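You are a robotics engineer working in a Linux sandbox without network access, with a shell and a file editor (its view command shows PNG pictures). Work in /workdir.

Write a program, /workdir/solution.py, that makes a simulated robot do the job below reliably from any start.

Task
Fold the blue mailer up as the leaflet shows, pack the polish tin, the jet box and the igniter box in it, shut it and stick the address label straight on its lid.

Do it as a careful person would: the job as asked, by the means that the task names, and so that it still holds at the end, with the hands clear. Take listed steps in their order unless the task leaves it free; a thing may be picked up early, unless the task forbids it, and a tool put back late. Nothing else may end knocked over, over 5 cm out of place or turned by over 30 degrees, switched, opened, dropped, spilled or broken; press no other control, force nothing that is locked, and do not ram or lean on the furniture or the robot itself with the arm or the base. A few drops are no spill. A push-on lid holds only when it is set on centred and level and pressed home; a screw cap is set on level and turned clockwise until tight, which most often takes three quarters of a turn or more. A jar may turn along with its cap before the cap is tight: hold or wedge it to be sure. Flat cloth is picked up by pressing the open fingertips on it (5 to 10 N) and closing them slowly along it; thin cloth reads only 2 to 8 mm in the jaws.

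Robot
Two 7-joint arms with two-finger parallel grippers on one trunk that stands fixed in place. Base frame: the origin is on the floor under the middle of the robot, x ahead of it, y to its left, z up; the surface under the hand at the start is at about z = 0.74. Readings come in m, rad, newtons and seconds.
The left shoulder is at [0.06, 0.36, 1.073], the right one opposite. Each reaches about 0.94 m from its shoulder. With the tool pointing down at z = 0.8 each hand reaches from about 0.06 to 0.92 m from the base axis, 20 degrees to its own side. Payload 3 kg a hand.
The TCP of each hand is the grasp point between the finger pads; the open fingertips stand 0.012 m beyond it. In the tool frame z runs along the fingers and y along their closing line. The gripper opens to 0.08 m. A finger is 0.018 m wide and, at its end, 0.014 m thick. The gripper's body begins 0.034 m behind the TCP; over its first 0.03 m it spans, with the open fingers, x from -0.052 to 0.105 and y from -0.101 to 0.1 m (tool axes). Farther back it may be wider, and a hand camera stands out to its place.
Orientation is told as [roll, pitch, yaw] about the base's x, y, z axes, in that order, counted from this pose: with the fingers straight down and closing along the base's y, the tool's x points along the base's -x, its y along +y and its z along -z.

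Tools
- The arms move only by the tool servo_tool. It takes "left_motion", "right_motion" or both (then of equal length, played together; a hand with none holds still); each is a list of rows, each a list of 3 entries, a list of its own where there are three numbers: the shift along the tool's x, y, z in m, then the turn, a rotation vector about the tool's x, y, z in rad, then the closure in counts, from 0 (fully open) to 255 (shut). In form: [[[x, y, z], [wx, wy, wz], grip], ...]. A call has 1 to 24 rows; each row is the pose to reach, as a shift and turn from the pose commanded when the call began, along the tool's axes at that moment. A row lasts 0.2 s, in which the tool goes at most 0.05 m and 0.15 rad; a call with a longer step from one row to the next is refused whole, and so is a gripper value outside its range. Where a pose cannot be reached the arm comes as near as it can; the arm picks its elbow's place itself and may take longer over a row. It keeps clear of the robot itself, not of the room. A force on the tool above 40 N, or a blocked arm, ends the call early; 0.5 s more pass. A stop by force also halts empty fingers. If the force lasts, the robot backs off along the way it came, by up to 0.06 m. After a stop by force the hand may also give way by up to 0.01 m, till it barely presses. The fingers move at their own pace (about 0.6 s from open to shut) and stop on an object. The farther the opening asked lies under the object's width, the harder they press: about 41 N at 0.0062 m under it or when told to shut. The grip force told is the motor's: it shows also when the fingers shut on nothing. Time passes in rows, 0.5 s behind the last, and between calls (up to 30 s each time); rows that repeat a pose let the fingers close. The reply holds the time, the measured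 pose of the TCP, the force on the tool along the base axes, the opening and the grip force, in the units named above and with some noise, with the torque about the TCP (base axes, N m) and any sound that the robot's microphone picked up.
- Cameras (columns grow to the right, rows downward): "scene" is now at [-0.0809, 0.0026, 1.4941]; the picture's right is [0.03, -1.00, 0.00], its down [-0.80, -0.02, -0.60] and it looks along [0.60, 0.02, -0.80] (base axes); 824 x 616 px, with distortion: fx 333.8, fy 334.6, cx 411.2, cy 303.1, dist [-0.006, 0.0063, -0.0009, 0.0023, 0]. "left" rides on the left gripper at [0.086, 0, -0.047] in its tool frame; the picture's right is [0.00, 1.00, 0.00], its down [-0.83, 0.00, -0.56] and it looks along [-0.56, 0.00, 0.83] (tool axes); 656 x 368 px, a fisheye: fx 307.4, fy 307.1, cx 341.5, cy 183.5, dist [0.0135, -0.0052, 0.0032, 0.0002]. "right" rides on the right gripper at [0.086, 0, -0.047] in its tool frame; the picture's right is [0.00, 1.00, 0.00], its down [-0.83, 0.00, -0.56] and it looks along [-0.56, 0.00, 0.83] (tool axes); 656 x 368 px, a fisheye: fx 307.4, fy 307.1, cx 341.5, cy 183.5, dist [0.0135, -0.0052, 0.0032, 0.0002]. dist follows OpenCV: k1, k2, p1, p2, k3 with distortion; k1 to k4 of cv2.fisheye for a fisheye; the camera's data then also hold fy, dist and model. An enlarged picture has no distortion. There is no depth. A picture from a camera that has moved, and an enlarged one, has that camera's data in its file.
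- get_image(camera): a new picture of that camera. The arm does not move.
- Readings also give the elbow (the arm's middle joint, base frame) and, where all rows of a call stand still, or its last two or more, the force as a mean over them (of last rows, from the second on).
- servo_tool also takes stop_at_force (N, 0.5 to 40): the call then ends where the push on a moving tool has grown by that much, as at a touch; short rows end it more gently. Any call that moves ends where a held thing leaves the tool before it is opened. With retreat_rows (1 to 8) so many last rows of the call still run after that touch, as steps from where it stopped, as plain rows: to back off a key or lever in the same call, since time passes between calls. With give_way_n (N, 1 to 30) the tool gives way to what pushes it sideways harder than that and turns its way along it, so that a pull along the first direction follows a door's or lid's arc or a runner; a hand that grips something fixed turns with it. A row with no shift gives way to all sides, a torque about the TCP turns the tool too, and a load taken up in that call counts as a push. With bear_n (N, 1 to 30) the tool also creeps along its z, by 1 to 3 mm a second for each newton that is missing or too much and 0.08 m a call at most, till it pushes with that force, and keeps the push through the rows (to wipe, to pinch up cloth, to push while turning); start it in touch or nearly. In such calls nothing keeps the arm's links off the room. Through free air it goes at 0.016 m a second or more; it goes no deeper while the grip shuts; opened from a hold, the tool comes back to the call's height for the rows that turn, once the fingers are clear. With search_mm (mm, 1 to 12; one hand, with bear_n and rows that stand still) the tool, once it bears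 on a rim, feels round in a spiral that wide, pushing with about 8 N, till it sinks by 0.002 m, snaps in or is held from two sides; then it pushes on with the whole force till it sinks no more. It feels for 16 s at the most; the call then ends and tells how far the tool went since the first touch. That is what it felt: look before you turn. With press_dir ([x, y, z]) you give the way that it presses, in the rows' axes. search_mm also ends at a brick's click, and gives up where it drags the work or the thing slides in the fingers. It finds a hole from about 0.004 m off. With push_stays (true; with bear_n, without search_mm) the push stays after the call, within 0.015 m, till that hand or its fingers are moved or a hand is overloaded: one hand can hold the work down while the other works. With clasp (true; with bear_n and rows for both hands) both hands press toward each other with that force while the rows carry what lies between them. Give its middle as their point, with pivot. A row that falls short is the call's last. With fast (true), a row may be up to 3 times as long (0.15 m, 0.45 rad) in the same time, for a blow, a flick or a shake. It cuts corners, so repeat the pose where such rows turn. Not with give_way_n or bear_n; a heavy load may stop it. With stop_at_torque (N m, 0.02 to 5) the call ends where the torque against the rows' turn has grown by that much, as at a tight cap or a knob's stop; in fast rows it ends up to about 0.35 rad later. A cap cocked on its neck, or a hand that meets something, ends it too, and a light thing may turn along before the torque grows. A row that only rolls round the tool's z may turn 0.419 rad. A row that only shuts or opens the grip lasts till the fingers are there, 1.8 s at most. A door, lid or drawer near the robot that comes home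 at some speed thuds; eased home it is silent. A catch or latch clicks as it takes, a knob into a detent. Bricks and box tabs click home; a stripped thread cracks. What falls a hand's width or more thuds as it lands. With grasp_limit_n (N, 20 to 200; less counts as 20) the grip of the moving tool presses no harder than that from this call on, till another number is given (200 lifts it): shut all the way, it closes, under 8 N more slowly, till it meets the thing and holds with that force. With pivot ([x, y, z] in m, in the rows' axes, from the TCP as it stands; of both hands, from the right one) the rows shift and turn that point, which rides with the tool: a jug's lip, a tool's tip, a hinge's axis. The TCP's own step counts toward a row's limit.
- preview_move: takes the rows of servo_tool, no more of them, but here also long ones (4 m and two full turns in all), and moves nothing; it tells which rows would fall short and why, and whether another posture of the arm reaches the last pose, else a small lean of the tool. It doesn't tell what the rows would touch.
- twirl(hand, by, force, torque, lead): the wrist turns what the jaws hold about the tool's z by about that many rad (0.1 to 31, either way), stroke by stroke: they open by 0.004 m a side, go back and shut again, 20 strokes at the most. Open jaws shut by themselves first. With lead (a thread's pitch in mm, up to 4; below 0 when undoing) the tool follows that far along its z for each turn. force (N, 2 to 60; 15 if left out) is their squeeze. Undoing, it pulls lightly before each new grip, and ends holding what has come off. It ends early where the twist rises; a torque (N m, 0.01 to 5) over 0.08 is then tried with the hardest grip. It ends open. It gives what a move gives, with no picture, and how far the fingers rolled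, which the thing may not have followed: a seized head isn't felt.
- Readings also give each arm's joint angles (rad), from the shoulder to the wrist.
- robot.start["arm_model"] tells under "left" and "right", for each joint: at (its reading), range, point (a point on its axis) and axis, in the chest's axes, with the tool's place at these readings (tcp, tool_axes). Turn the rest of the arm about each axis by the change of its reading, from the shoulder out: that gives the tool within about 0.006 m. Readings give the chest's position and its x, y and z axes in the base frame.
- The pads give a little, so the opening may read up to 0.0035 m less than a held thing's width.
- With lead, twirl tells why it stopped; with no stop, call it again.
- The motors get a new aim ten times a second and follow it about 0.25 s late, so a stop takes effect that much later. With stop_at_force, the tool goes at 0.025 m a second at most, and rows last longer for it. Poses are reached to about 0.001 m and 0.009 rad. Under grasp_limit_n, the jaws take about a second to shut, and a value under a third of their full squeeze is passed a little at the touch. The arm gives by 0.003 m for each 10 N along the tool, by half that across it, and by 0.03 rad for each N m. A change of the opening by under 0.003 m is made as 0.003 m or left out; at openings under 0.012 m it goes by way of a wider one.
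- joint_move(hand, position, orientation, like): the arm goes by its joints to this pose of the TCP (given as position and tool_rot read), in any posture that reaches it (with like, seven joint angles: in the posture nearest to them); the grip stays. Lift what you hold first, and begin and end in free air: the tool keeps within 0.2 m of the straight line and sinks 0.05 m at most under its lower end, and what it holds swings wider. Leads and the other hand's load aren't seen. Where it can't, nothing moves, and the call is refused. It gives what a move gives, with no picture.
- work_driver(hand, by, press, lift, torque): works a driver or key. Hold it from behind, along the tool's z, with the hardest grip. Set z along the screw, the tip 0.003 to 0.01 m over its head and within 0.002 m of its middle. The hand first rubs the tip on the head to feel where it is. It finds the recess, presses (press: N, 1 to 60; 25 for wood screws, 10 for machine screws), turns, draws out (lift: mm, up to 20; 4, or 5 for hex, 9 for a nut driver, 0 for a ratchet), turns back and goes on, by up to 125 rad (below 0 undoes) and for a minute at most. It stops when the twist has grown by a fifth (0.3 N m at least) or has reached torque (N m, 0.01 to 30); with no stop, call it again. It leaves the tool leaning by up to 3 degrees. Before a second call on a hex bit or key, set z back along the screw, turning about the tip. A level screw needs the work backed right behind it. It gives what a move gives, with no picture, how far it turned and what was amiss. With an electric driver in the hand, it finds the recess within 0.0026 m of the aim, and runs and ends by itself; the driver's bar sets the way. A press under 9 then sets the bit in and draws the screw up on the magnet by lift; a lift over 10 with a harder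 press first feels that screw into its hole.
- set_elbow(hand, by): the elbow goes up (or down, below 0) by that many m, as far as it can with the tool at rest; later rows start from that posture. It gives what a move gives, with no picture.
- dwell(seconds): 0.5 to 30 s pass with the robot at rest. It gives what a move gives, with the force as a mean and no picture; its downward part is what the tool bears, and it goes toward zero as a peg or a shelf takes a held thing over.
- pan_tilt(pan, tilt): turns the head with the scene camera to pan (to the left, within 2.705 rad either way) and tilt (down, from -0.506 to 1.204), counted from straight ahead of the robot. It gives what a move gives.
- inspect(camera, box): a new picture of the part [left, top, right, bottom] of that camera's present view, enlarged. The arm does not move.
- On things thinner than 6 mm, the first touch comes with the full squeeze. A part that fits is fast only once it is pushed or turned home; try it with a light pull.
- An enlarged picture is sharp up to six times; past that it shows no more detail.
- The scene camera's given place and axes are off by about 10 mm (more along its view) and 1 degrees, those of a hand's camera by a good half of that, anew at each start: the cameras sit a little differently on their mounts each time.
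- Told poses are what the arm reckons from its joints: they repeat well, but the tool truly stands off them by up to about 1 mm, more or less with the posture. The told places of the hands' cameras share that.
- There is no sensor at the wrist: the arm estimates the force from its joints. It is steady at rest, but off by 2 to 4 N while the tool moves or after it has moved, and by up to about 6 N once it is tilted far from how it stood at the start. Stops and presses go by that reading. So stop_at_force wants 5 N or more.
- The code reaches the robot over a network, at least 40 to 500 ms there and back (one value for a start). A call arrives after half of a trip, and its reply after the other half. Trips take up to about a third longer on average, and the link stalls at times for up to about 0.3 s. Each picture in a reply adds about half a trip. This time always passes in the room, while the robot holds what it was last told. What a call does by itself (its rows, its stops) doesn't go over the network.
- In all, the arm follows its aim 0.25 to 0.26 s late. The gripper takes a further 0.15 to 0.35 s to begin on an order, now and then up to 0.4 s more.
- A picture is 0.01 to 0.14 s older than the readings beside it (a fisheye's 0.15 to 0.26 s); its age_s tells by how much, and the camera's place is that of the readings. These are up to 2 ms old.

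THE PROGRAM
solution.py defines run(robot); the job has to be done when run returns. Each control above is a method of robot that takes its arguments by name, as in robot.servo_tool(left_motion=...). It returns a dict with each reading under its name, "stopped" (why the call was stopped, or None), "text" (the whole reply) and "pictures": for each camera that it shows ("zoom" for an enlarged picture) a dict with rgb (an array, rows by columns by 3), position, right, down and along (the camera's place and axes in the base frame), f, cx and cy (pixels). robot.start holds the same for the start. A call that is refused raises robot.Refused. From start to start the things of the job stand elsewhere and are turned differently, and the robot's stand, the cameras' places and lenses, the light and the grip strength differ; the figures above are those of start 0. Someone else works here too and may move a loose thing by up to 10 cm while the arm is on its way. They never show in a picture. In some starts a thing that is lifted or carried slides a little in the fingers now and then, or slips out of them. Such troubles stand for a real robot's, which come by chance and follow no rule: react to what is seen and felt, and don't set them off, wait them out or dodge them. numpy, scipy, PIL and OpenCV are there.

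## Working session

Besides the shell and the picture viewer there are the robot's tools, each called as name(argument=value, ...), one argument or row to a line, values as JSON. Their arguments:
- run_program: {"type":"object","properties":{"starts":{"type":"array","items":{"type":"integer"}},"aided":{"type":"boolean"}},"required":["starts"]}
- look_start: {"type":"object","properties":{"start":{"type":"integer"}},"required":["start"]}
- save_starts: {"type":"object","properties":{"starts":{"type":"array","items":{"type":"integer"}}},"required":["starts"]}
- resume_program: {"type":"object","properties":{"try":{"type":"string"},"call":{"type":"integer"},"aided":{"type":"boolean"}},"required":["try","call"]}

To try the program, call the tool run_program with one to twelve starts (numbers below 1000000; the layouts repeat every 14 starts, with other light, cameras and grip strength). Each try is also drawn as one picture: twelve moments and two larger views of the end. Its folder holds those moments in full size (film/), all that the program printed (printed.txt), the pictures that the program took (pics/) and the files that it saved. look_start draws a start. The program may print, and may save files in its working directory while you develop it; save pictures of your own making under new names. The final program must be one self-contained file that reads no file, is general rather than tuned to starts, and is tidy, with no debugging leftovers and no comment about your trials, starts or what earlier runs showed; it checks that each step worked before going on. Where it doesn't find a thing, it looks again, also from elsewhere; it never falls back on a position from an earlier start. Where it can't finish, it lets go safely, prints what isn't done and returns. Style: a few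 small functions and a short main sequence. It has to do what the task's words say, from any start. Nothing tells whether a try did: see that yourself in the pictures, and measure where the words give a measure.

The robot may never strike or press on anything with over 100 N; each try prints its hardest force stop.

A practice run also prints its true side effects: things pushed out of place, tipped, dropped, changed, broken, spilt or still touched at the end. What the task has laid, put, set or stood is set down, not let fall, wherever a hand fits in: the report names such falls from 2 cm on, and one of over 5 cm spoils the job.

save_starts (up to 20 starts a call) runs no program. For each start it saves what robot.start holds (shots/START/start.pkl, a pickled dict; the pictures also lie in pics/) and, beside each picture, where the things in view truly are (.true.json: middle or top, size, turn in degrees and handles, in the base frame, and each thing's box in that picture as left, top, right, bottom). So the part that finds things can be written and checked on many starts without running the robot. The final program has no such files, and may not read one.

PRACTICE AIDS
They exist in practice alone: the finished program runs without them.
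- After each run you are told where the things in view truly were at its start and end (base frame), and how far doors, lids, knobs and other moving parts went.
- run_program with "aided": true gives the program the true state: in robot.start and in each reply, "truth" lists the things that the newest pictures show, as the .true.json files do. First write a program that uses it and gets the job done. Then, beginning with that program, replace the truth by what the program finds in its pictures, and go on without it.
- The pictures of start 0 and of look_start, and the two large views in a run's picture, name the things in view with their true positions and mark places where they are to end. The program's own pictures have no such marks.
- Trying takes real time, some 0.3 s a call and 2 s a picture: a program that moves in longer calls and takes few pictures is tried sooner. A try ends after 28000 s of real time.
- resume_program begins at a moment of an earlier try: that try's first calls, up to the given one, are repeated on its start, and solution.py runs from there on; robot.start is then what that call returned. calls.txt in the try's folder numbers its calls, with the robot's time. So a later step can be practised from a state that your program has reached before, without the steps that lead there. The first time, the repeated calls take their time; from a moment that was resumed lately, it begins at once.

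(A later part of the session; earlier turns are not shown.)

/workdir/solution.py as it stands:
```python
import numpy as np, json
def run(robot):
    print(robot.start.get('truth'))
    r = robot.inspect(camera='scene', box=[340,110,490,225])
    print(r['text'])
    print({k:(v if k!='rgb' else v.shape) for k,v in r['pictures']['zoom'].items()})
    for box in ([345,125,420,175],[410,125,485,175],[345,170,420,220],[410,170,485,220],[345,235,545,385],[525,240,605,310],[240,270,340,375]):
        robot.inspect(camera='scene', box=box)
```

```bash
cd /workdir; ls -R runs/002_start8; cat runs/002_start8/calls.txt; head -c 1500 runs/002_start8/printed.txt
```

```text
runs/002_start8:
calls.txt
film
film.png
pics
printed.txt
solution.py

runs/002_start8/film:
00_0s.png
01_0s.png
02_0s.png
03_0s.png
04_0s.png
05_0s.png
06_5s.png
07_5s.png
08_5s.png
09_5s.png
10_5s.png
11_5s.png

runs/002_start8/pics:
000_left.json
000_left.png
000_right.json
000_right.png
000_scene.json
000_scene.png
001_zoom.json
001_zoom.png
002_zoom.json
002_zoom.png
003_zoom.json
003_zoom.png
004_zoom.json
004_zoom.png
005_zoom.json
005_zoom.png
006_zoom.json
006_zoom.png
007_zoom.json
007_zoom.png
008_zoom.json
008_zoom.png
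1 0.2 s inspect
2 0.8 s inspect
3 1.4 s inspect
4 1.9 s inspect
5 2.5 s inspect
6 3.1 s inspect
7 3.6 s inspect
8 4.2 s inspect
[{'name': 'blue mailer', 'centre': [0.366, -0.165, 0.741], 'size': [0.196, 0.123, 0.003], 'yaw': -91.0, 'tilt': 0, 'foot_top_z': [0.74, 0.743]}, {'name': 'polish tin', 'centre': [0.499, 0.216, 0.757], 'size': [0.054, 0.054, 0.017], 'yaw': -106.0, 'tilt': 0, 'foot_top_z': [0.749, 0.766]}, {'name': 'blue mailer inside', 'top': [0.37, -0.165, 0.743], 'size': [0.152, 0.096], 'yaw': -91.0}, {'name': 'jet box', 'centre': [0.342, 0.302, 0.757], 'size': [0.056, 0.04, 0.017], 'yaw': -25.0, 'tilt': 0, 'foot_top_z': [0.749, 0.766]}, {'name': 'igniter box', 'centre': [0.422, 0.239, 0.757], 'size': [0.085, 0.032, 0.017], 'yaw': -110.0, 'tilt': 0, 'foot_top_z': [0.749, 0.766]}, {'name': 'address label', 'centre': [0.431, -0.508, 0.815], 'size': [0.07, 0.095, 0.0], 'yaw': -104.0, 'tilt': 0, 'foot_top_z': [0.814, 0.816]}, {'name': 'blue mailer right lid wing', 'centre': [0.55, -0.278, 0.741], 'handles': [[0.562, -0.301, 0.741]], 'moves': 'turns', 'axis': [-1.0, 0.01, 0.0], 'pivot': [0.547, -0.254, 0.741], 'now': 0.0, 'shut_open': [90.0, 0.0]}, {'name': 'blue mailer right back ear', 'centre': [0.456, -0.289, 0.741], 'handles': [[0.452, -0.31, 0.741]], 'moves': 'turns', 'axis': [-1.0, 0.01, 0.0], 'pivot': [0.458, -0.261, 0.741], 'now': 0.0, 'shut_open': [90.0, 0.0]}, {'name': 'blue mailer tuck flap', 'centre': [0.638, -0.169, 0.741], 'handles': [[0.658, -0.169, 0.741]], 'moves': 'turns', 'axis': [-0.01, -1.0, 0.0], 'pivot': [0.61, -0.168, 0.741], 'now': -0.0, 'shut_open': [90.0, 0.0]}, {'name'
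```

View /workdir/runs/002_start8/pics/001_zoom.png

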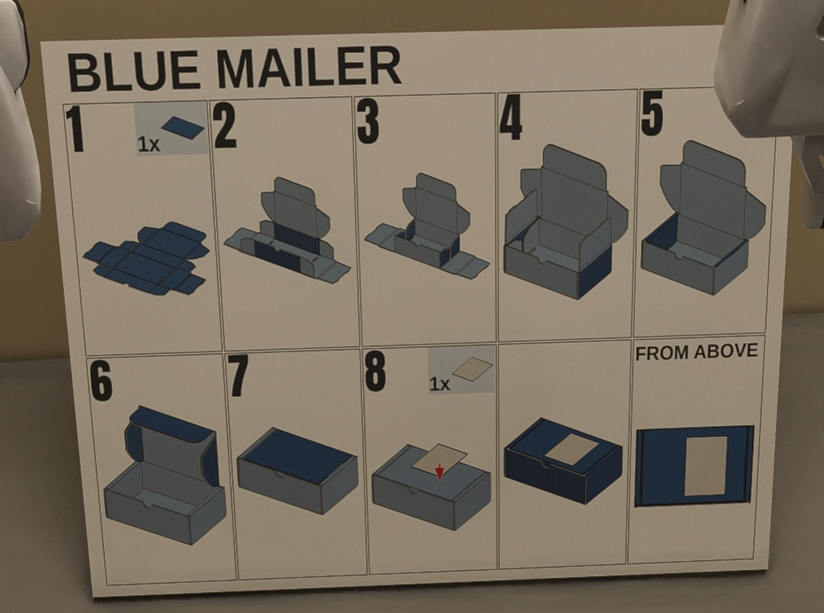

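View /workdir/runs/002_start8/pics/006_zoom.png

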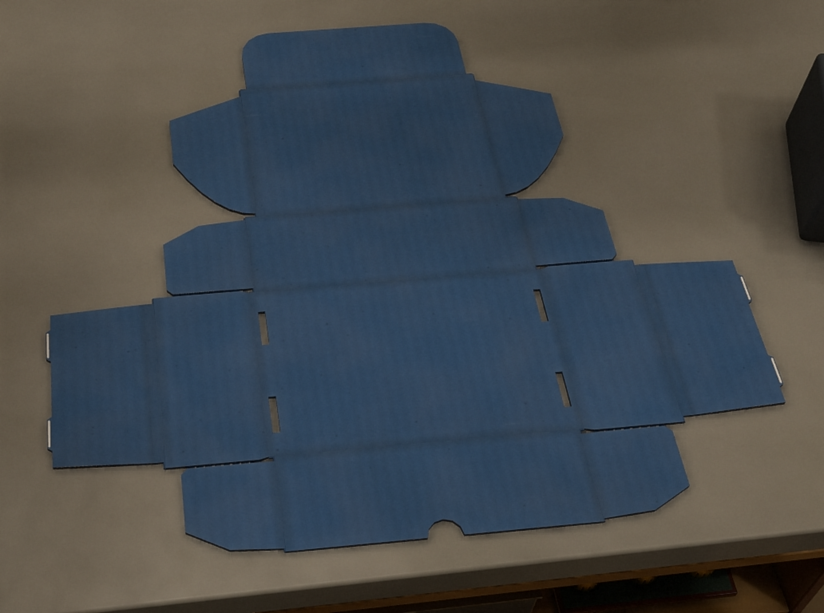

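View /workdir/runs/002_start8/film.png

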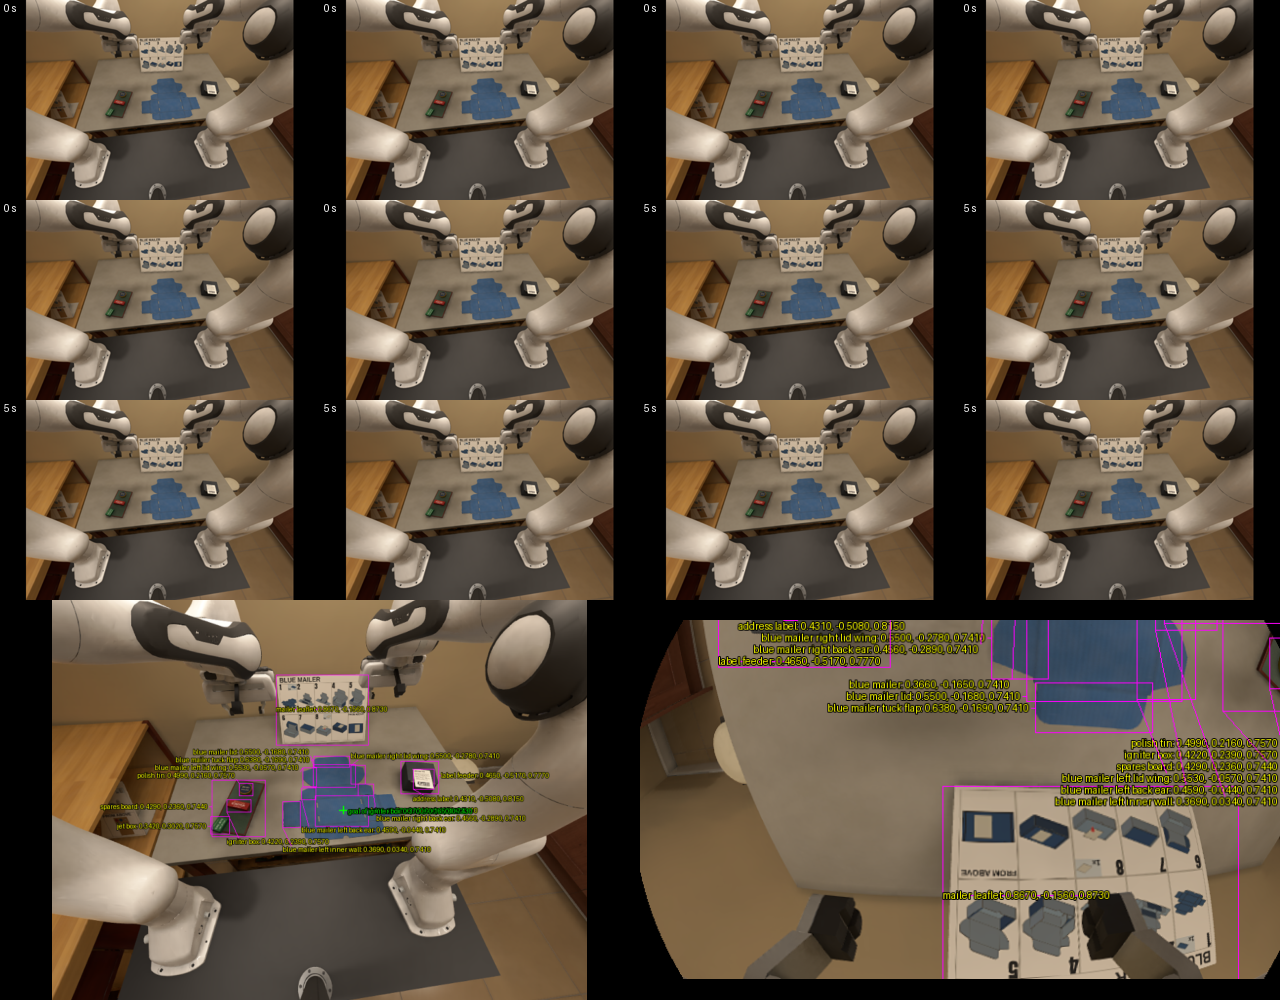

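```bash
cd /workdir; python3 - <<E
from PIL import Image
ims=[Image.open(f'runs/002_start8/pics/00{i}_zoom.png') for i in (2,3,4,5,7,8)]
print([i.size for i in ims])
W=Image.new('RGB',(1648,1100))
for k,im in enumerate(ims[:4]): W.paste(im,((k%2)*824,(k//2)*550))
W.save('a.png')
W=Image.new('RGB',(1648,830))
for k,im in enumerate(ims[4:]): W.paste(im,((k%2)*824,0))
W.save('b.png')
E
```

```text
[(824, 613), (824, 613), (824, 613), (824, 613), (824, 613), (824, 613)]
```

View /workdir/a.png

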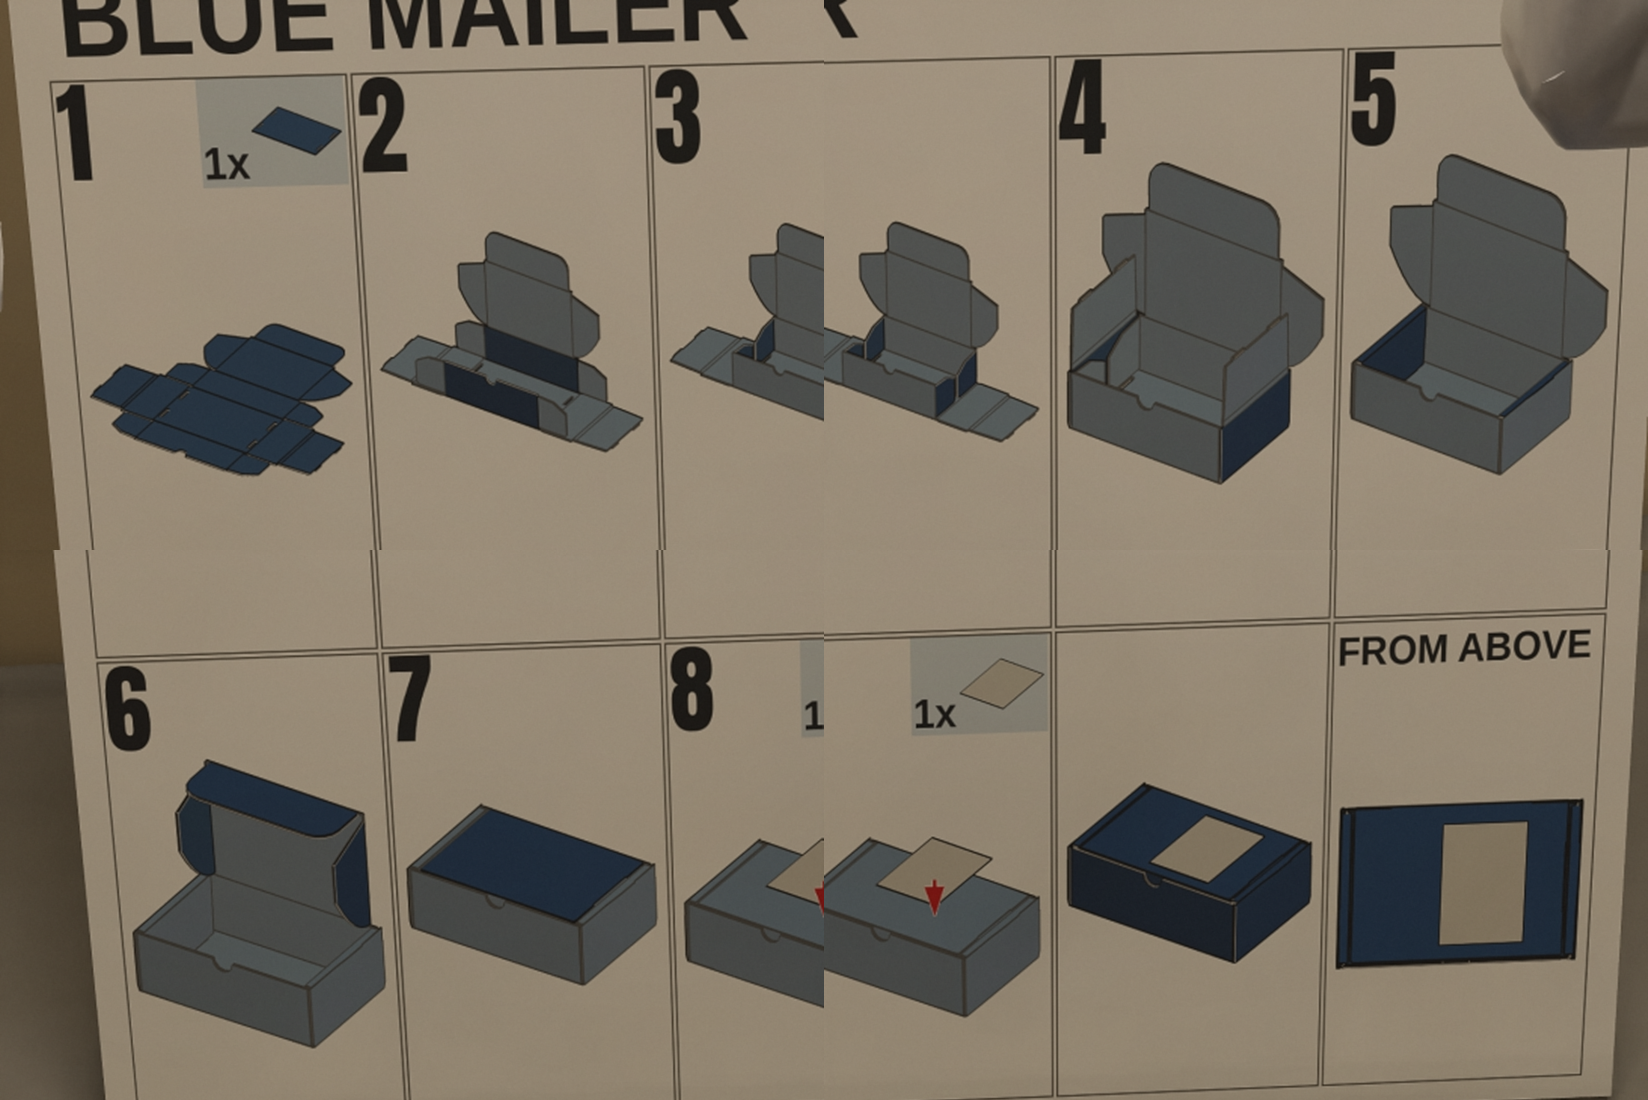

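View /workdir/b.png

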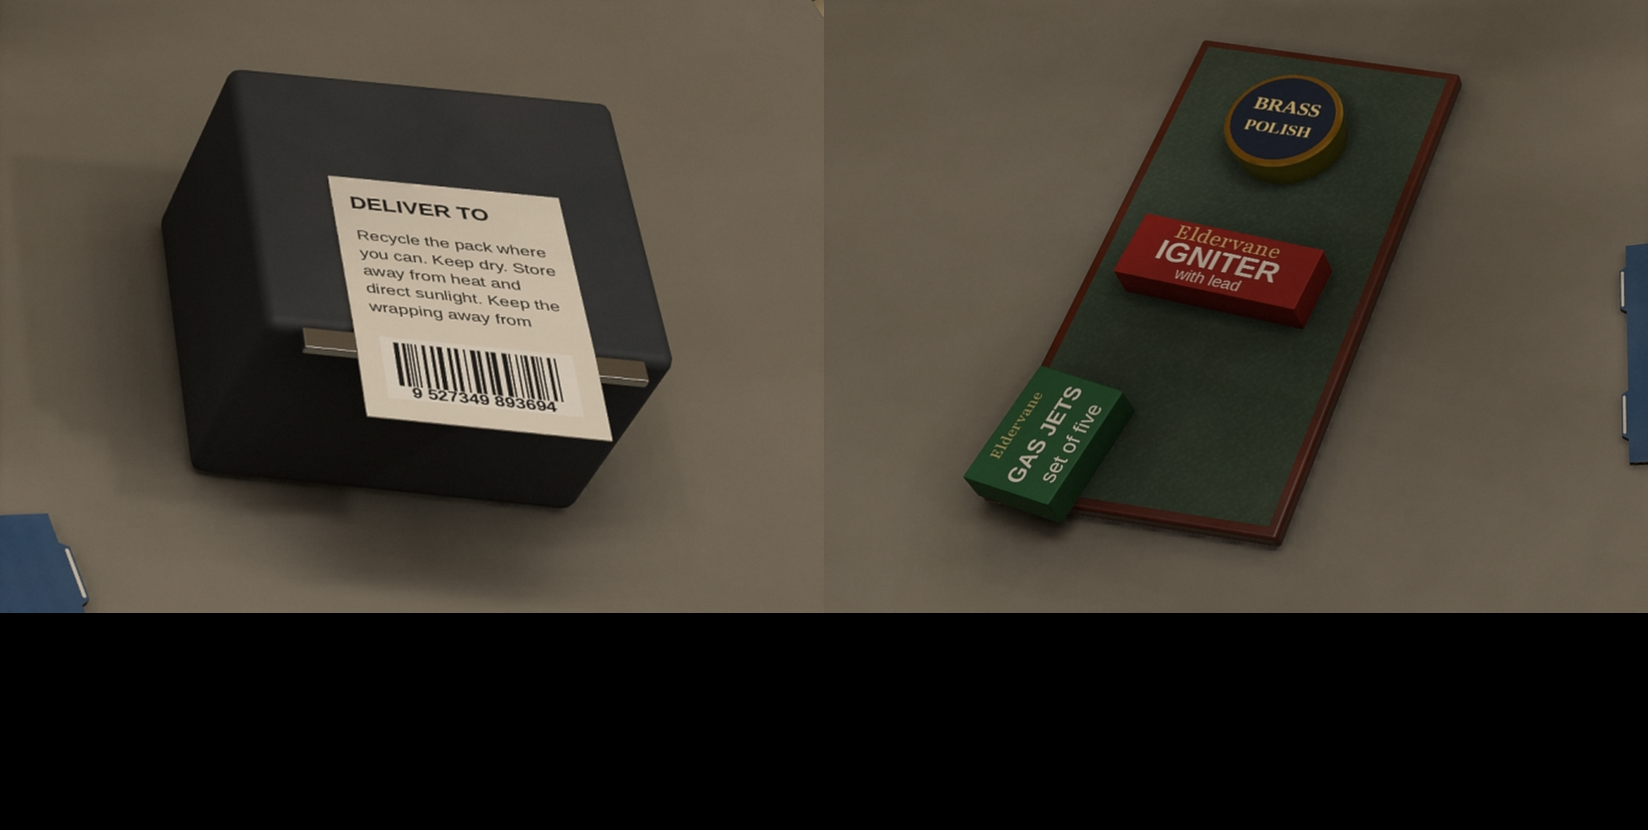

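```bash
cd /workdir; cat > geo0.py <<'E'
import json,numpy as np,collections
acc=collections.defaultdict(list)
for s in range(14):
    seen={}
    for c in ['scene','left','right']:
        d=json.load(open(f'shots/{s}/pics/000_{c}.true.json'))
        for t in d['things']: seen.setdefault(t['name'],t)
    m=seen['blue mailer']; c=np.array(m['centre'][:2]); a=np.radians(m['yaw']+90)
    if 'blue mailer lid' in seen:
        v=np.array(seen['blue mailer lid']['centre'][:2])-c; a=np.arctan2(v[1],v[0])
    R=np.array([[np.cos(a),np.sin(a)],[-np.sin(a),np.cos(a)]])
    for n,t in seen.items():
        if 'moves' in t:
            f=lambda p:R@(np.array(p[:2])-c)
            acc[n].append(np.r_[f(t['pivot']),f(t['centre']),f(t['handles'][0]) if 'handles' in t else [0,0], t['now']/1000])
for n,v in sorted(acc.items()): print(n,len(v),np.round(np.mean(v,0)*1000,1))
E
python3 geo0.py
cat > rect.py <<'E'
import json,numpy as np,cv2
p=json.load(open('runs/002_start8/pics/006_zoom.json')); im=cv2.imread('runs/002_start8/pics/006_zoom.png')
S=3000
u,v=np.mgrid[0.33:-0.16:-1/S,0.27:-0.27:-1/S]
a=np.radians(-0.8)
P=np.stack([0.366+u*np.cos(a)-v*np.sin(a),-0.165+u*np.sin(a)+v*np.cos(a),0*u+0.743],-1)-p['position']
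z=P@p['along'];x=P@p['right']/z*p['f']+p['cx'];y=P@p['down']/z*p['f']+p['cy']
cv2.imwrite('a.png',cv2.convertScaleAbs(cv2.remap(im,x.astype('f4'),y.astype('f4'),cv2.INTER_CUBIC),alpha=1.8))
E
python3 rect.py
```

```text
blue mailer back wall 8 [61.5 -0.3 93.1 -0.1  0.   0.   0. ]
blue mailer front wall 5 [-61.5  -0.3 -92.7  -0.6   0.    0.    0. ]
blue mailer left back ear 3 [ 93.7  95.4  91.6 122.7  87.6 145.    0. ]
blue mailer left front ear 4 [-94.4  94.2 -92.4 122.3 -88.5 143.8   0. ]
blue mailer left inner wall 9 [ -0.4 168.   -0.5 199.1  -0.4 222.5   0. ]
blue mailer left lid wing 3 [182.4  87.  185.2 110.7 198.  133.1   0. ]
blue mailer left outer wall 3 [ -0.3  98.1  -0.3 130.1   0.    0.    0. ]
blue mailer left wall top 6 [-1.000e-01  1.613e+02 -1.000e-01  1.648e+02  0.000e+00  0.000e+00
  0.000e+00]
blue mailer lid 8 [ 1.244e+02 -1.000e-01  1.843e+02 -0.000e+00  0.000e+00  0.000e+00
  0.000e+00]
blue mailer right back ear 13 [  93.7  -95.    91.9 -122.4   88.  -144.4    0. ]
blue mailer right front ear 9 [ -93.6  -95.4  -91.4 -122.6  -87.4 -144.7    0. ]
blue mailer right inner wall 12 [ 2.000e-01 -1.682e+02  4.000e-01 -1.992e+02  4.000e-01 -2.225e+02
  0.000e+00]
blue mailer right lid wing 10 [ 183.   -86.7  185.6 -110.4  198.4 -132.9    0. ]
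blue mailer right outer wall 12 [   0.2  -98.5    0.2 -130.     0.     0.     0. ]
blue mailer right wall top 12 [ 1.000e-01 -1.615e+02  3.000e-01 -1.650e+02  0.000e+00  0.000e+00
  0.000e+00]
blue mailer tuck flap 4 [2.44e+02 4.00e-01 2.72e+02 2.00e-01 2.92e+02 2.00e-01 0.00e+00]
```

View /workdir/a.png

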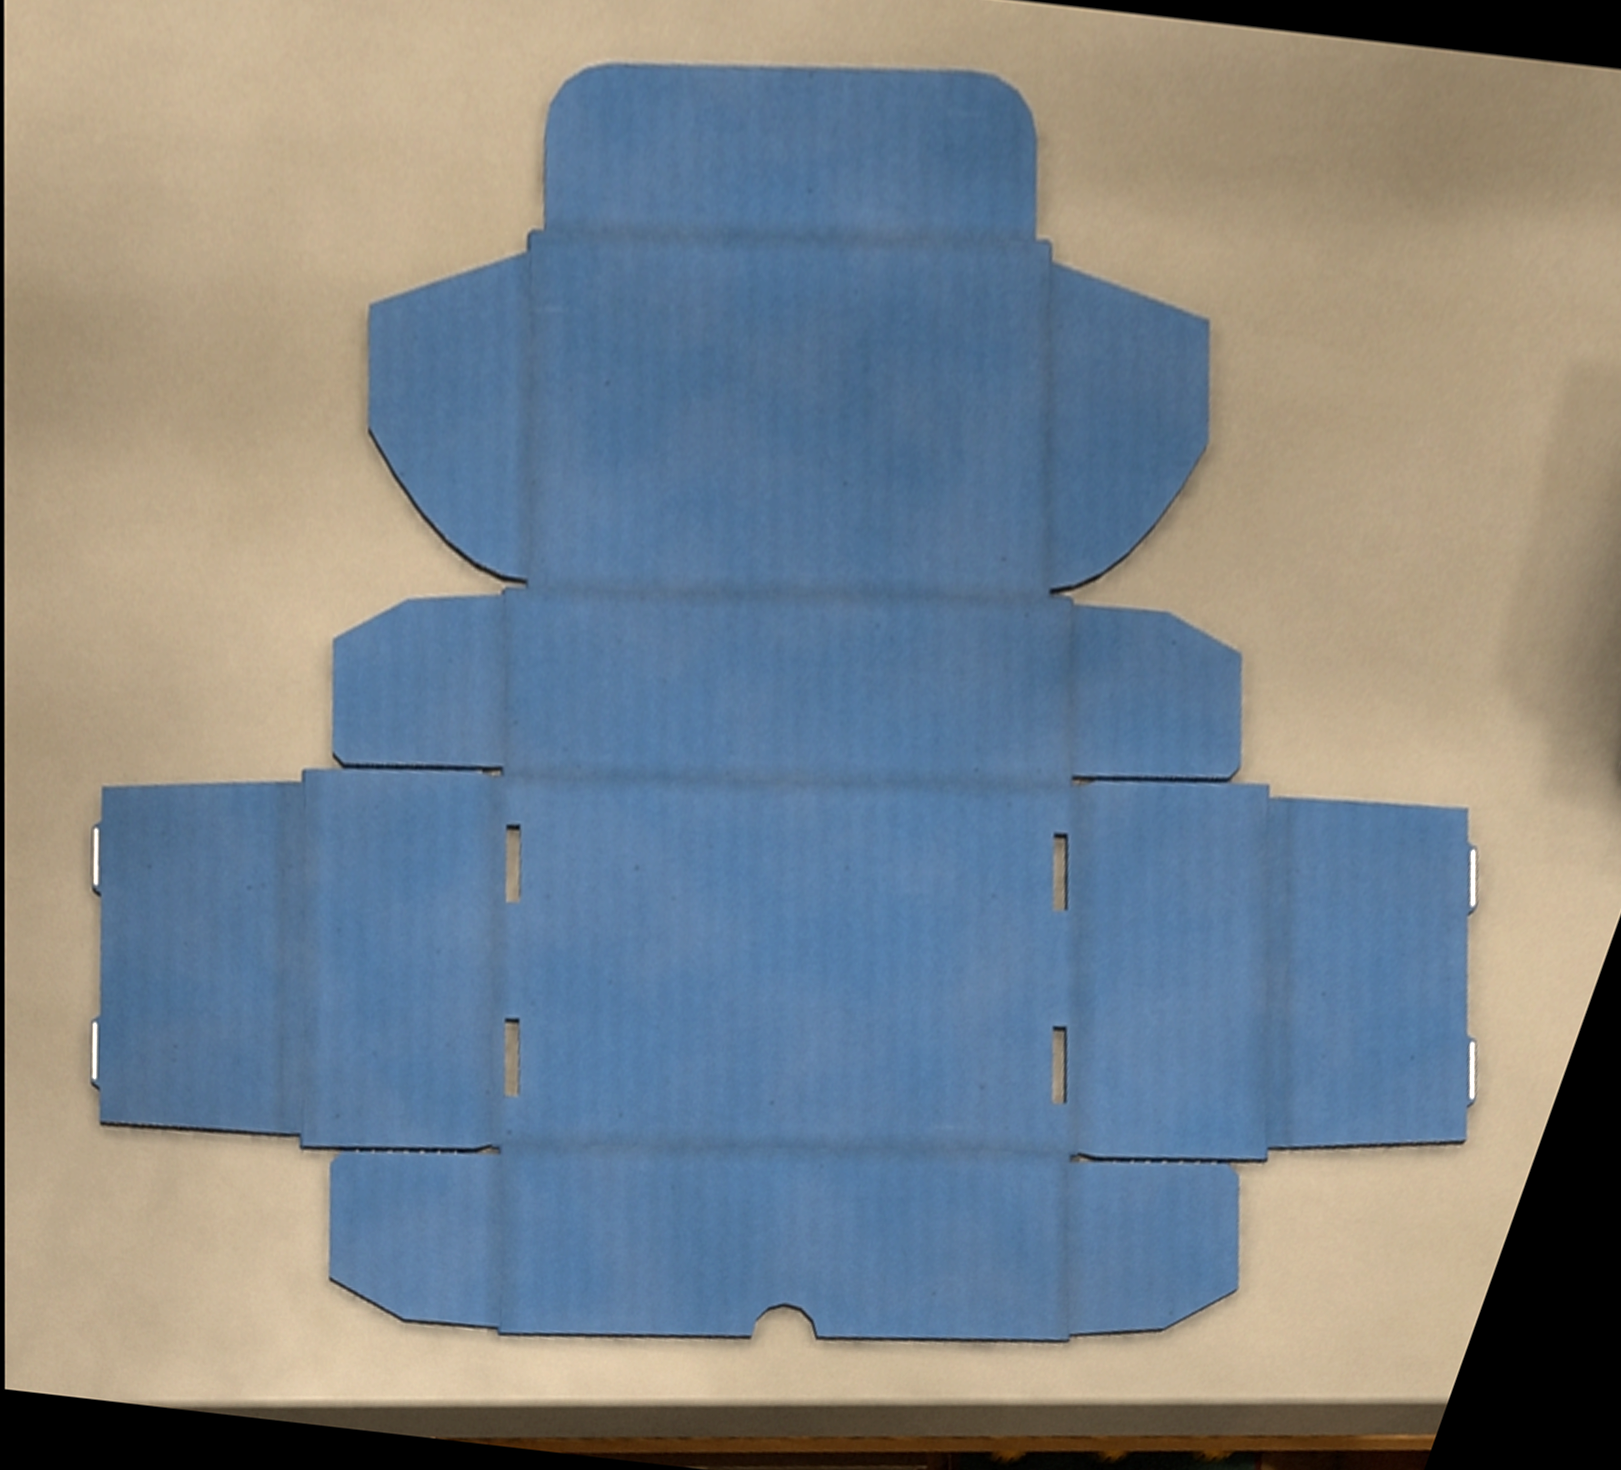

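```bash
cd /workdir; mkdir -p dev; cat > dev/lib.py <<'E'
import numpy as np, cv2, json
from scipy.spatial.transform import Rotation as Rot, Slerp
R0 = np.diag([-1., 1., -1.])
def rpy(r, p, y):
    return Rot.from_euler('xyz', np.radians([r, p, y])).as_matrix() @ R0
def axes(z, y):
    z = np.array(z, float); z /= np.linalg.norm(z)
    y = np.array(y, float); y -= z * (y @ z); y /= np.linalg.norm(y)
    return np.column_stack([np.cross(y, z), y, z])
class Rig:
    def __init__(s, robot):
        s.robot = robot; s.last = robot.start; s.cmd = {}; s.grip = {}
        for h in ('left', 'right'):
            s.sync(h); s.grip[h] = float(np.clip(255 * (1 - s.last[h + '_opening'] / .08), 0, 255))
            if s.grip[h] > 235: s.grip[h] = 255
    def pose(s, h):
        return np.array(s.last[h + '_position']), Rot.from_euler('xyz', s.last[h + '_tool_rot']).as_matrix() @ R0
    def sync(s, h): s.cmd[h] = s.pose(h)
    def run(s, step=.04, turn=.13, kw={}, **paths):
        """paths: hand -> list of (p, R, grip); equal lengths."""
        n = len(next(iter(paths.values()))); dense = {h: [] for h in paths}
        prev = {h: (*s.cmd[h], s.grip[h]) for h in paths}
        for i in range(n):
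            nxt = {}
            for h in paths:
                w = tuple(paths[h][i]) + (None, None)
                nxt[h] = tuple(prev[h][k] if w[k] is None else w[k] for k in range(3))
            m = 1
            for h in paths:
                a, b = prev[h], nxt[h]
                m = max(m, int(np.ceil(np.linalg.norm(np.array(b[0]) - a[0]) / step - 1e-6)), int(np.ceil(Rot.from_matrix(a[1].T @ b[1]).magnitude() / turn - 1e-6)))
            for h in paths:
                a, b = prev[h], nxt[h]; w = Rot.from_matrix(a[1].T @ b[1]).as_rotvec()
                for k in range(1, m + 1):
                    dense[h].append((np.array(a[0]) + (np.array(b[0]) - a[0]) * k / m, a[1] @ Rot.from_rotvec(w * k / m).as_matrix(), b[2]))
            prev = nxt
        N = len(next(iter(dense.values())))
        for i in range(0, N, 24):
            args = {}
            for h in paths:
                p0, Q = s.cmd[h]
                args[h + '_motion'] = [[(Q.T @ (p - p0)).tolist(), Rot.from_matrix(Q.T @ R).as_rotvec().tolist(), float(g)] for p, R, g in dense[h][i:i + 24]]
            s.last = s.robot.servo_tool(**args, **kw)
            for h in paths:
                p, R, g = dense[h][i:i + 24][-1]; s.cmd[h] = (p, R); s.grip[h] = g
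            if s.last['stopped']:
                print('STOPPED', s.last['stopped'])
                for h in paths: s.sync(h)
                return False
            for h in paths:
                e = np.linalg.norm(s.pose(h)[0] - s.cmd[h][0]); a = Rot.from_matrix(s.pose(h)[1].T @ s.cmd[h][1]).magnitude()
                if e > .006 or a > .05: print('OFF', h, round(e, 4), round(a, 3), s.last['text'][:200])
        return True
    def show(s, tag, *hands):
        for h in hands or ('left', 'right'):
            print(tag, h[0], np.round(s.last[h + '_position'], 4), 'F', np.round(s.last[h + '_force'], 1), 'open', s.last[h + '_opening'])
def project(pic, P):
    d = np.array(P, float) - pic['position']
    x, y, z = d @ pic['right'], d @ pic['down'], d @ pic['along']
    if pic.get('model') == 'fisheye':
        r = np.hypot(x, y) + 1e-12; t = np.arctan2(r, z); k = pic['dist']
        t = t * (1 + k[0] * t**2 + k[1] * t**4 + k[2] * t**6 + k[3] * t**8); a, b = x / r * t, y / r * t
    else:
        a, b = x / z, y / z
        if pic.get('model') == 'radial':
            k = pic['dist']; q = a * a + b * b; g = 1 + k[0] * q + k[1] * q * q + k[4] * q**3
            a, b = a * g + 2 * k[2] * a * b + k[3] * (q + 2 * a * a), b * g + k[2] * (q + 2 * b * b) + 2 * k[3] * a * b
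    return np.stack([pic['f'] * a + pic['cx'], pic.get('fy', pic['f']) * b + pic['cy']], -1)
def zoom(rig, P, half, cam='scene'):
    pic = rig.robot.start['pictures'].get(cam) or rig.robot.get_image(camera=cam)['pictures'][cam]
    c = project(pic, P); w = half * pic['f'] / np.linalg.norm(np.array(P) - pic['position'])
    return rig.robot.inspect(camera=cam, box=[int(c[0] - w), int(c[1] - .75 * w), int(c[0] + w), int(c[1] + .75 * w)])
E
cat > mk <<'E'
#!/bin/bash
cat dev/lib.py "$@" > solution.py; python3 -m py_compile solution.py
E
chmod +x mk
cat > dev/e1.py <<'E'
def run(robot):
    g = Rig(robot)
    cam = robot.start['pictures']['scene']['position']
    p = np.array([.42, -.05, 1.15])
    d = p - cam; d /= np.linalg.norm(d)
    # right hand: y across the view, z across the view
    z = np.cross([0,1,0], d); z = z if z[2] < 0 else -z
    g.run(left=[([.45,.5,1.1],)], right=[(p, axes(z, [0,1,0]))])
    print(g.last['text']); print(list(g.last['pictures']), list(g.last))
    zoom(g, p + .02*-z, .14)
    g.run(right=[(None, None, 255)])
    zoom(g, p + .02*-z, .14)
    zoom(g, p, .06)
    g.run(right=[(p, axes(z, -np.cross(z,[0,1,0])))])
    print(g.last['text'])
    zoom(g, p + .06*-z, .2)
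    zoom(g, p, .06)
    g.run(right=[(p, axes(-d, np.cross(-d,[0,1,0])))]) if 0 else None
    g.run(right=[(p, axes(z, [0,-1,0]))])
    print(g.last['text'])
    zoom(g, p + .06*-z, .2)
    zoom(g, p, .06)
    g.run(right=[(None, None, 0)])
    zoom(g, p, .09)
    g.run(right=[(None, None, 128)])
    zoom(g, p, .09)
E
./mk dev/e1.py
```

```text
(no output)
```

run_program(
  starts=[0],
)

```text
start 0: the program ran to its end; ended at 13 s after 15 calls; force stops 0; side effects: none; picture: runs/003_start0/film.png
truly, at the start (base frame, m): blue mailer middle [0.424, 0.026, 0.741], turned -85.0 degrees; polish tin middle [0.383, 0.353, 0.757], turned -48.0 degrees; blue mailer inside top [0.428, 0.027, 0.743], turned -85.0 degrees; jet box middle [0.42, 0.427, 0.757], turned 4.0 degrees; igniter box middle [0.484, 0.385, 0.757], turned -91.0 degrees; address label middle [0.516, -0.352, 0.815], turned -70.0 degrees; spares board middle [0.492, 0.386, 0.744], turned -87.0 degrees; blue mailer back wall middle [0.517, 0.034, 0.741], turned to -0.0 degrees (shut 90.0, open 0.0); blue mailer right back ear middle [0.526, -0.088, 0.741], turned to 0.0 degrees (shut 90.0, open 0.0); blue mailer right outer wall middle [0.435, -0.103, 0.741], turned to 0.0 degrees (shut 90.0, open 0.0); blue mailer right wall top middle [0.438, -0.138, 0.741], turned to 0.0 degrees (shut 90.0, open 0.0); blue mailer right lid wing middle [0.618, -0.069, 0.741], turned to 0.0 degrees (shut 90.0, open 0.0); blue mailer lid middle [0.608, 0.041, 0.741], turned to -0.0 degrees (shut 90.0, open 0.0); blue mailer right inner wall middle [0.44, -0.172, 0.741], turned to 0.0 degrees (shut 90.0, open 0.0); blue mailer front wall middle [0.332, 0.019, 0.741], turned to 0.0 degrees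 (shut 90.0, open 0.0); blue mailer right front ear middle [0.343, -0.103, 0.741], turned to -0.0 degrees (shut 90.0, open 0.0)
truly, at the end (base frame, m): blue mailer middle [0.424, 0.026, 0.741], turned -85.0 degrees; polish tin middle [0.383, 0.353, 0.757], turned -48.0 degrees; blue mailer inside top [0.428, 0.027, 0.743], turned -85.0 degrees; jet box middle [0.42, 0.427, 0.757], turned 4.0 degrees; igniter box middle [0.484, 0.385, 0.757], turned -91.0 degrees; address label middle [0.516, -0.352, 0.815], turned -70.0 degrees; spares board middle [0.492, 0.386, 0.744], turned -87.0 degrees; blue mailer right outer wall middle [0.435, -0.103, 0.741], turned to 0.0 degrees (shut 90.0, open 0.0); blue mailer right wall top middle [0.438, -0.138, 0.741], turned to 0.0 degrees (shut 90.0, open 0.0); blue mailer right front ear middle [0.343, -0.103, 0.741], turned to -0.0 degrees (shut 90.0, open 0.0); blue mailer front wall middle [0.332, 0.019, 0.741], turned to 0.0 degrees (shut 90.0, open 0.0); blue mailer right back ear middle [0.526, -0.088, 0.741], turned to 0.0 degrees (shut 90.0, open 0.0); blue mailer right inner wall middle [0.44, -0.172, 0.741], turned to 0.0 degrees (shut 90.0, open 0.0); blue mailer back wall middle [0.517, 0.034, 0.741], turned to -0.0 degrees (shut 90.0, open 0.0)
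truly, parts that move: blue mailer back wall turns from 90 (shut) to 0 (open) degrees: -0 at the start, -0 to -0 on the way, -0 at the end; blue mailer right back ear turns from 90 (shut) to 0 (open) degrees: 0 at the start, 0 to 0 on the way, 0 at the end; blue mailer right outer wall turns from 90 (shut) to 0 (open) degrees: 0 at the start, 0 to 0 on the way, 0 at the end; blue mailer right wall top turns from 90 (shut) to 0 (open) degrees: 0 at the start, 0 to 0 on the way, 0 at the end; blue mailer right lid wing turns from 90 (shut) to 0 (open) degrees: 0 at the start, 0 to 0 on the way, 0 at the end; blue mailer lid turns from 90 (shut) to 0 (open) degrees: -0 at the start, -0 to -0 on the way, -0 at the end; blue mailer right inner wall turns from 90 (shut) to 0 (open) degrees: 0 at the start, 0 to 0 on the way, 0 at the end; blue mailer front wall turns from 90 (shut) to 0 (open) degrees: 0 at the start, 0 to 0 on the way, 0 at the end
3, 0.08, 0.03]
right_opening: 0.08
right_grip_force: 0.1
right_joint angles: [0.515, 0.052, 0.051, 1.784, 0.314, 1.815, 0.56]
right_elbow: [0.1439, -0.3081, 1.3839]
left joints allow a turn about the tool's z of: [4.189, -3.316]
right joints allow a turn about the tool's z of: [1.396, -4.189]
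chest position: [0.0002, 0.0001, 1.0731]
chest axes: [[1.0, 0.0, -0.0002], [0.0, 1.0, -0.0001], [0.0002, 0.0001, 1.0]]
head pan, tilt: [0.031, 0.927]
[] ['stopped', 'text', 't', 'left_position', 'left_tool_rot', 'left_force', 'left_moment', 'left_opening', 'left_grip_force', 'left_joint angles', 'left_elbow', 'right_position', 'right_tool_rot', 'right_force', 'right_moment', 'right_opening', 'right_grip_force', 'right_joint angles', 'right_elbow', "left joints allow a turn about the tool's z of", "right joints allow a turn about the tool's z of", 'chest position', 'chest axes', 'head pan, tilt', 'pictures']
t: 6.6
left_position: [0.4503, 0.5001, 1.1002]
left_tool_rot: [0.0, 0.0, 0.0]
left_force: [0.3, -0.4, -1.0]
left_moment: [0.01, 0.02, -0.08]
left_opening: 0.08
left_grip_force: 0.1
left_joint angles: [-0.232, -0.431, -0.101, 2.435, -0.047, 1.136, -0.304]
left_elbow: [0.0021, 0.3551, 1.3939]
right_position: [0.4198, -0.0502, 1.1499]
right_tool_rot: [0.602, -0.003, 1.574]
right_force: [-0.1, 0.6, 1.7]
right_moment: [0.03, 0.02, 0.2]
right_opening: 0.0
right_grip_force: 31.6
right_joint angles: [0.471, 0.054, 0.094, 1.782, 0.314, 1.817, -1.012]
right_elbow: [0.1452, -0.3079, 1.384]
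right joints allow a turn about the tool's z of: [2.967, -2.618]
chest position: [-0.0, 0.0001, 1.0731]
chest axes: [[1.0, 0.0, 0.0], [0.0, 1.0, -0.0001], [0.0, 0.0001, 1.0]]
head pan, tilt: [0.031, 0.927]
t: 10.0
left_position: [0.4503, 0.5, 1.1003]
left_tool_rot: [0.0, 0.0, 0.0]
left_force: [-0.3, -1.2, -0.6]
left_moment: [0.06, 0.02, -0.06]
left_opening: 0.08
left_grip_force: 0.1
left_joint angles: [-0.232, -0.431, -0.101, 2.435, -0.047, 1.136, -0.304]
left_elbow: [0.0021, 0.3551, 1.3939]
right_position: [0.4202, -0.0503, 1.1503]
right_tool_rot: [0.0, -0.606, -3.138]
right_force: [1.4, 0.2, 1.8]
right_moment: [0.14, 0.16, 0.09]
right_opening: 0.0
right_grip_force: 31.4
right_joint angles: [0.429, 0.059, 0.138, 1.777, 0.312, 1.822, -2.578]
right_elbow: [0.146, -0.308, 1.3838]
right joints allow a turn about the tool's z of: [4.538, -1.047]
chest position: [0.0001, -0.0001, 1.0731]
chest axes: [[1.0, 0.0, -0.0001], [0.0, 1.0, 0.0001], [0.0001, -0.0001, 1.0]]
head pan, tilt: [0.031, 0.927]
```

```bash
cd /workdir; cat > mont <<'E'
#!/usr/bin/env python3
"""mont RUNDIR|last [pattern] [cols] [width] [first] [count] -> a.png"""
import sys,glob,os
from PIL import Image,ImageDraw
a=sys.argv[1:]+[None]*6
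d=sorted(glob.glob('runs/*'))[-1] if a[0] in(None,'last') else (glob.glob(f'runs/{a[0]}*') or [a[0]])[0]
fs=sorted(glob.glob(f"{d}/{a[1] or 'pics/*zoom.png'}"))
cols=int(a[2] or 3); w=int(a[3] or 600)
if a[4] and ',' in a[4]: fs=[fs[int(i)] for i in a[4].split(',') if i]
else: fs=fs[int(a[4] or 0):][:int(a[5] or 99)]
ims=[Image.open(f).convert('RGB') for f in fs]; ims=[i.resize((w,int(i.height*w/i.width)),Image.LANCZOS) for i in ims]
h=max(i.height for i in ims); W=Image.new('RGB',(cols*w,-(-len(ims)//cols)*h))
for k,(i,f) in enumerate(zip(ims,fs)):
    i=i.point(lambda v:int(255*(v/255)**.75)); ImageDraw.Draw(i).text((3,3),os.path.basename(f),fill='yellow'); W.paste(i,(k%cols*w,k//cols*h))
W.save('a.png'); print(d,len(fs),W.size)
E
chmod +x mont; ./mont last
```

```text
runs/003_start0 9 (1800, 1338)
```

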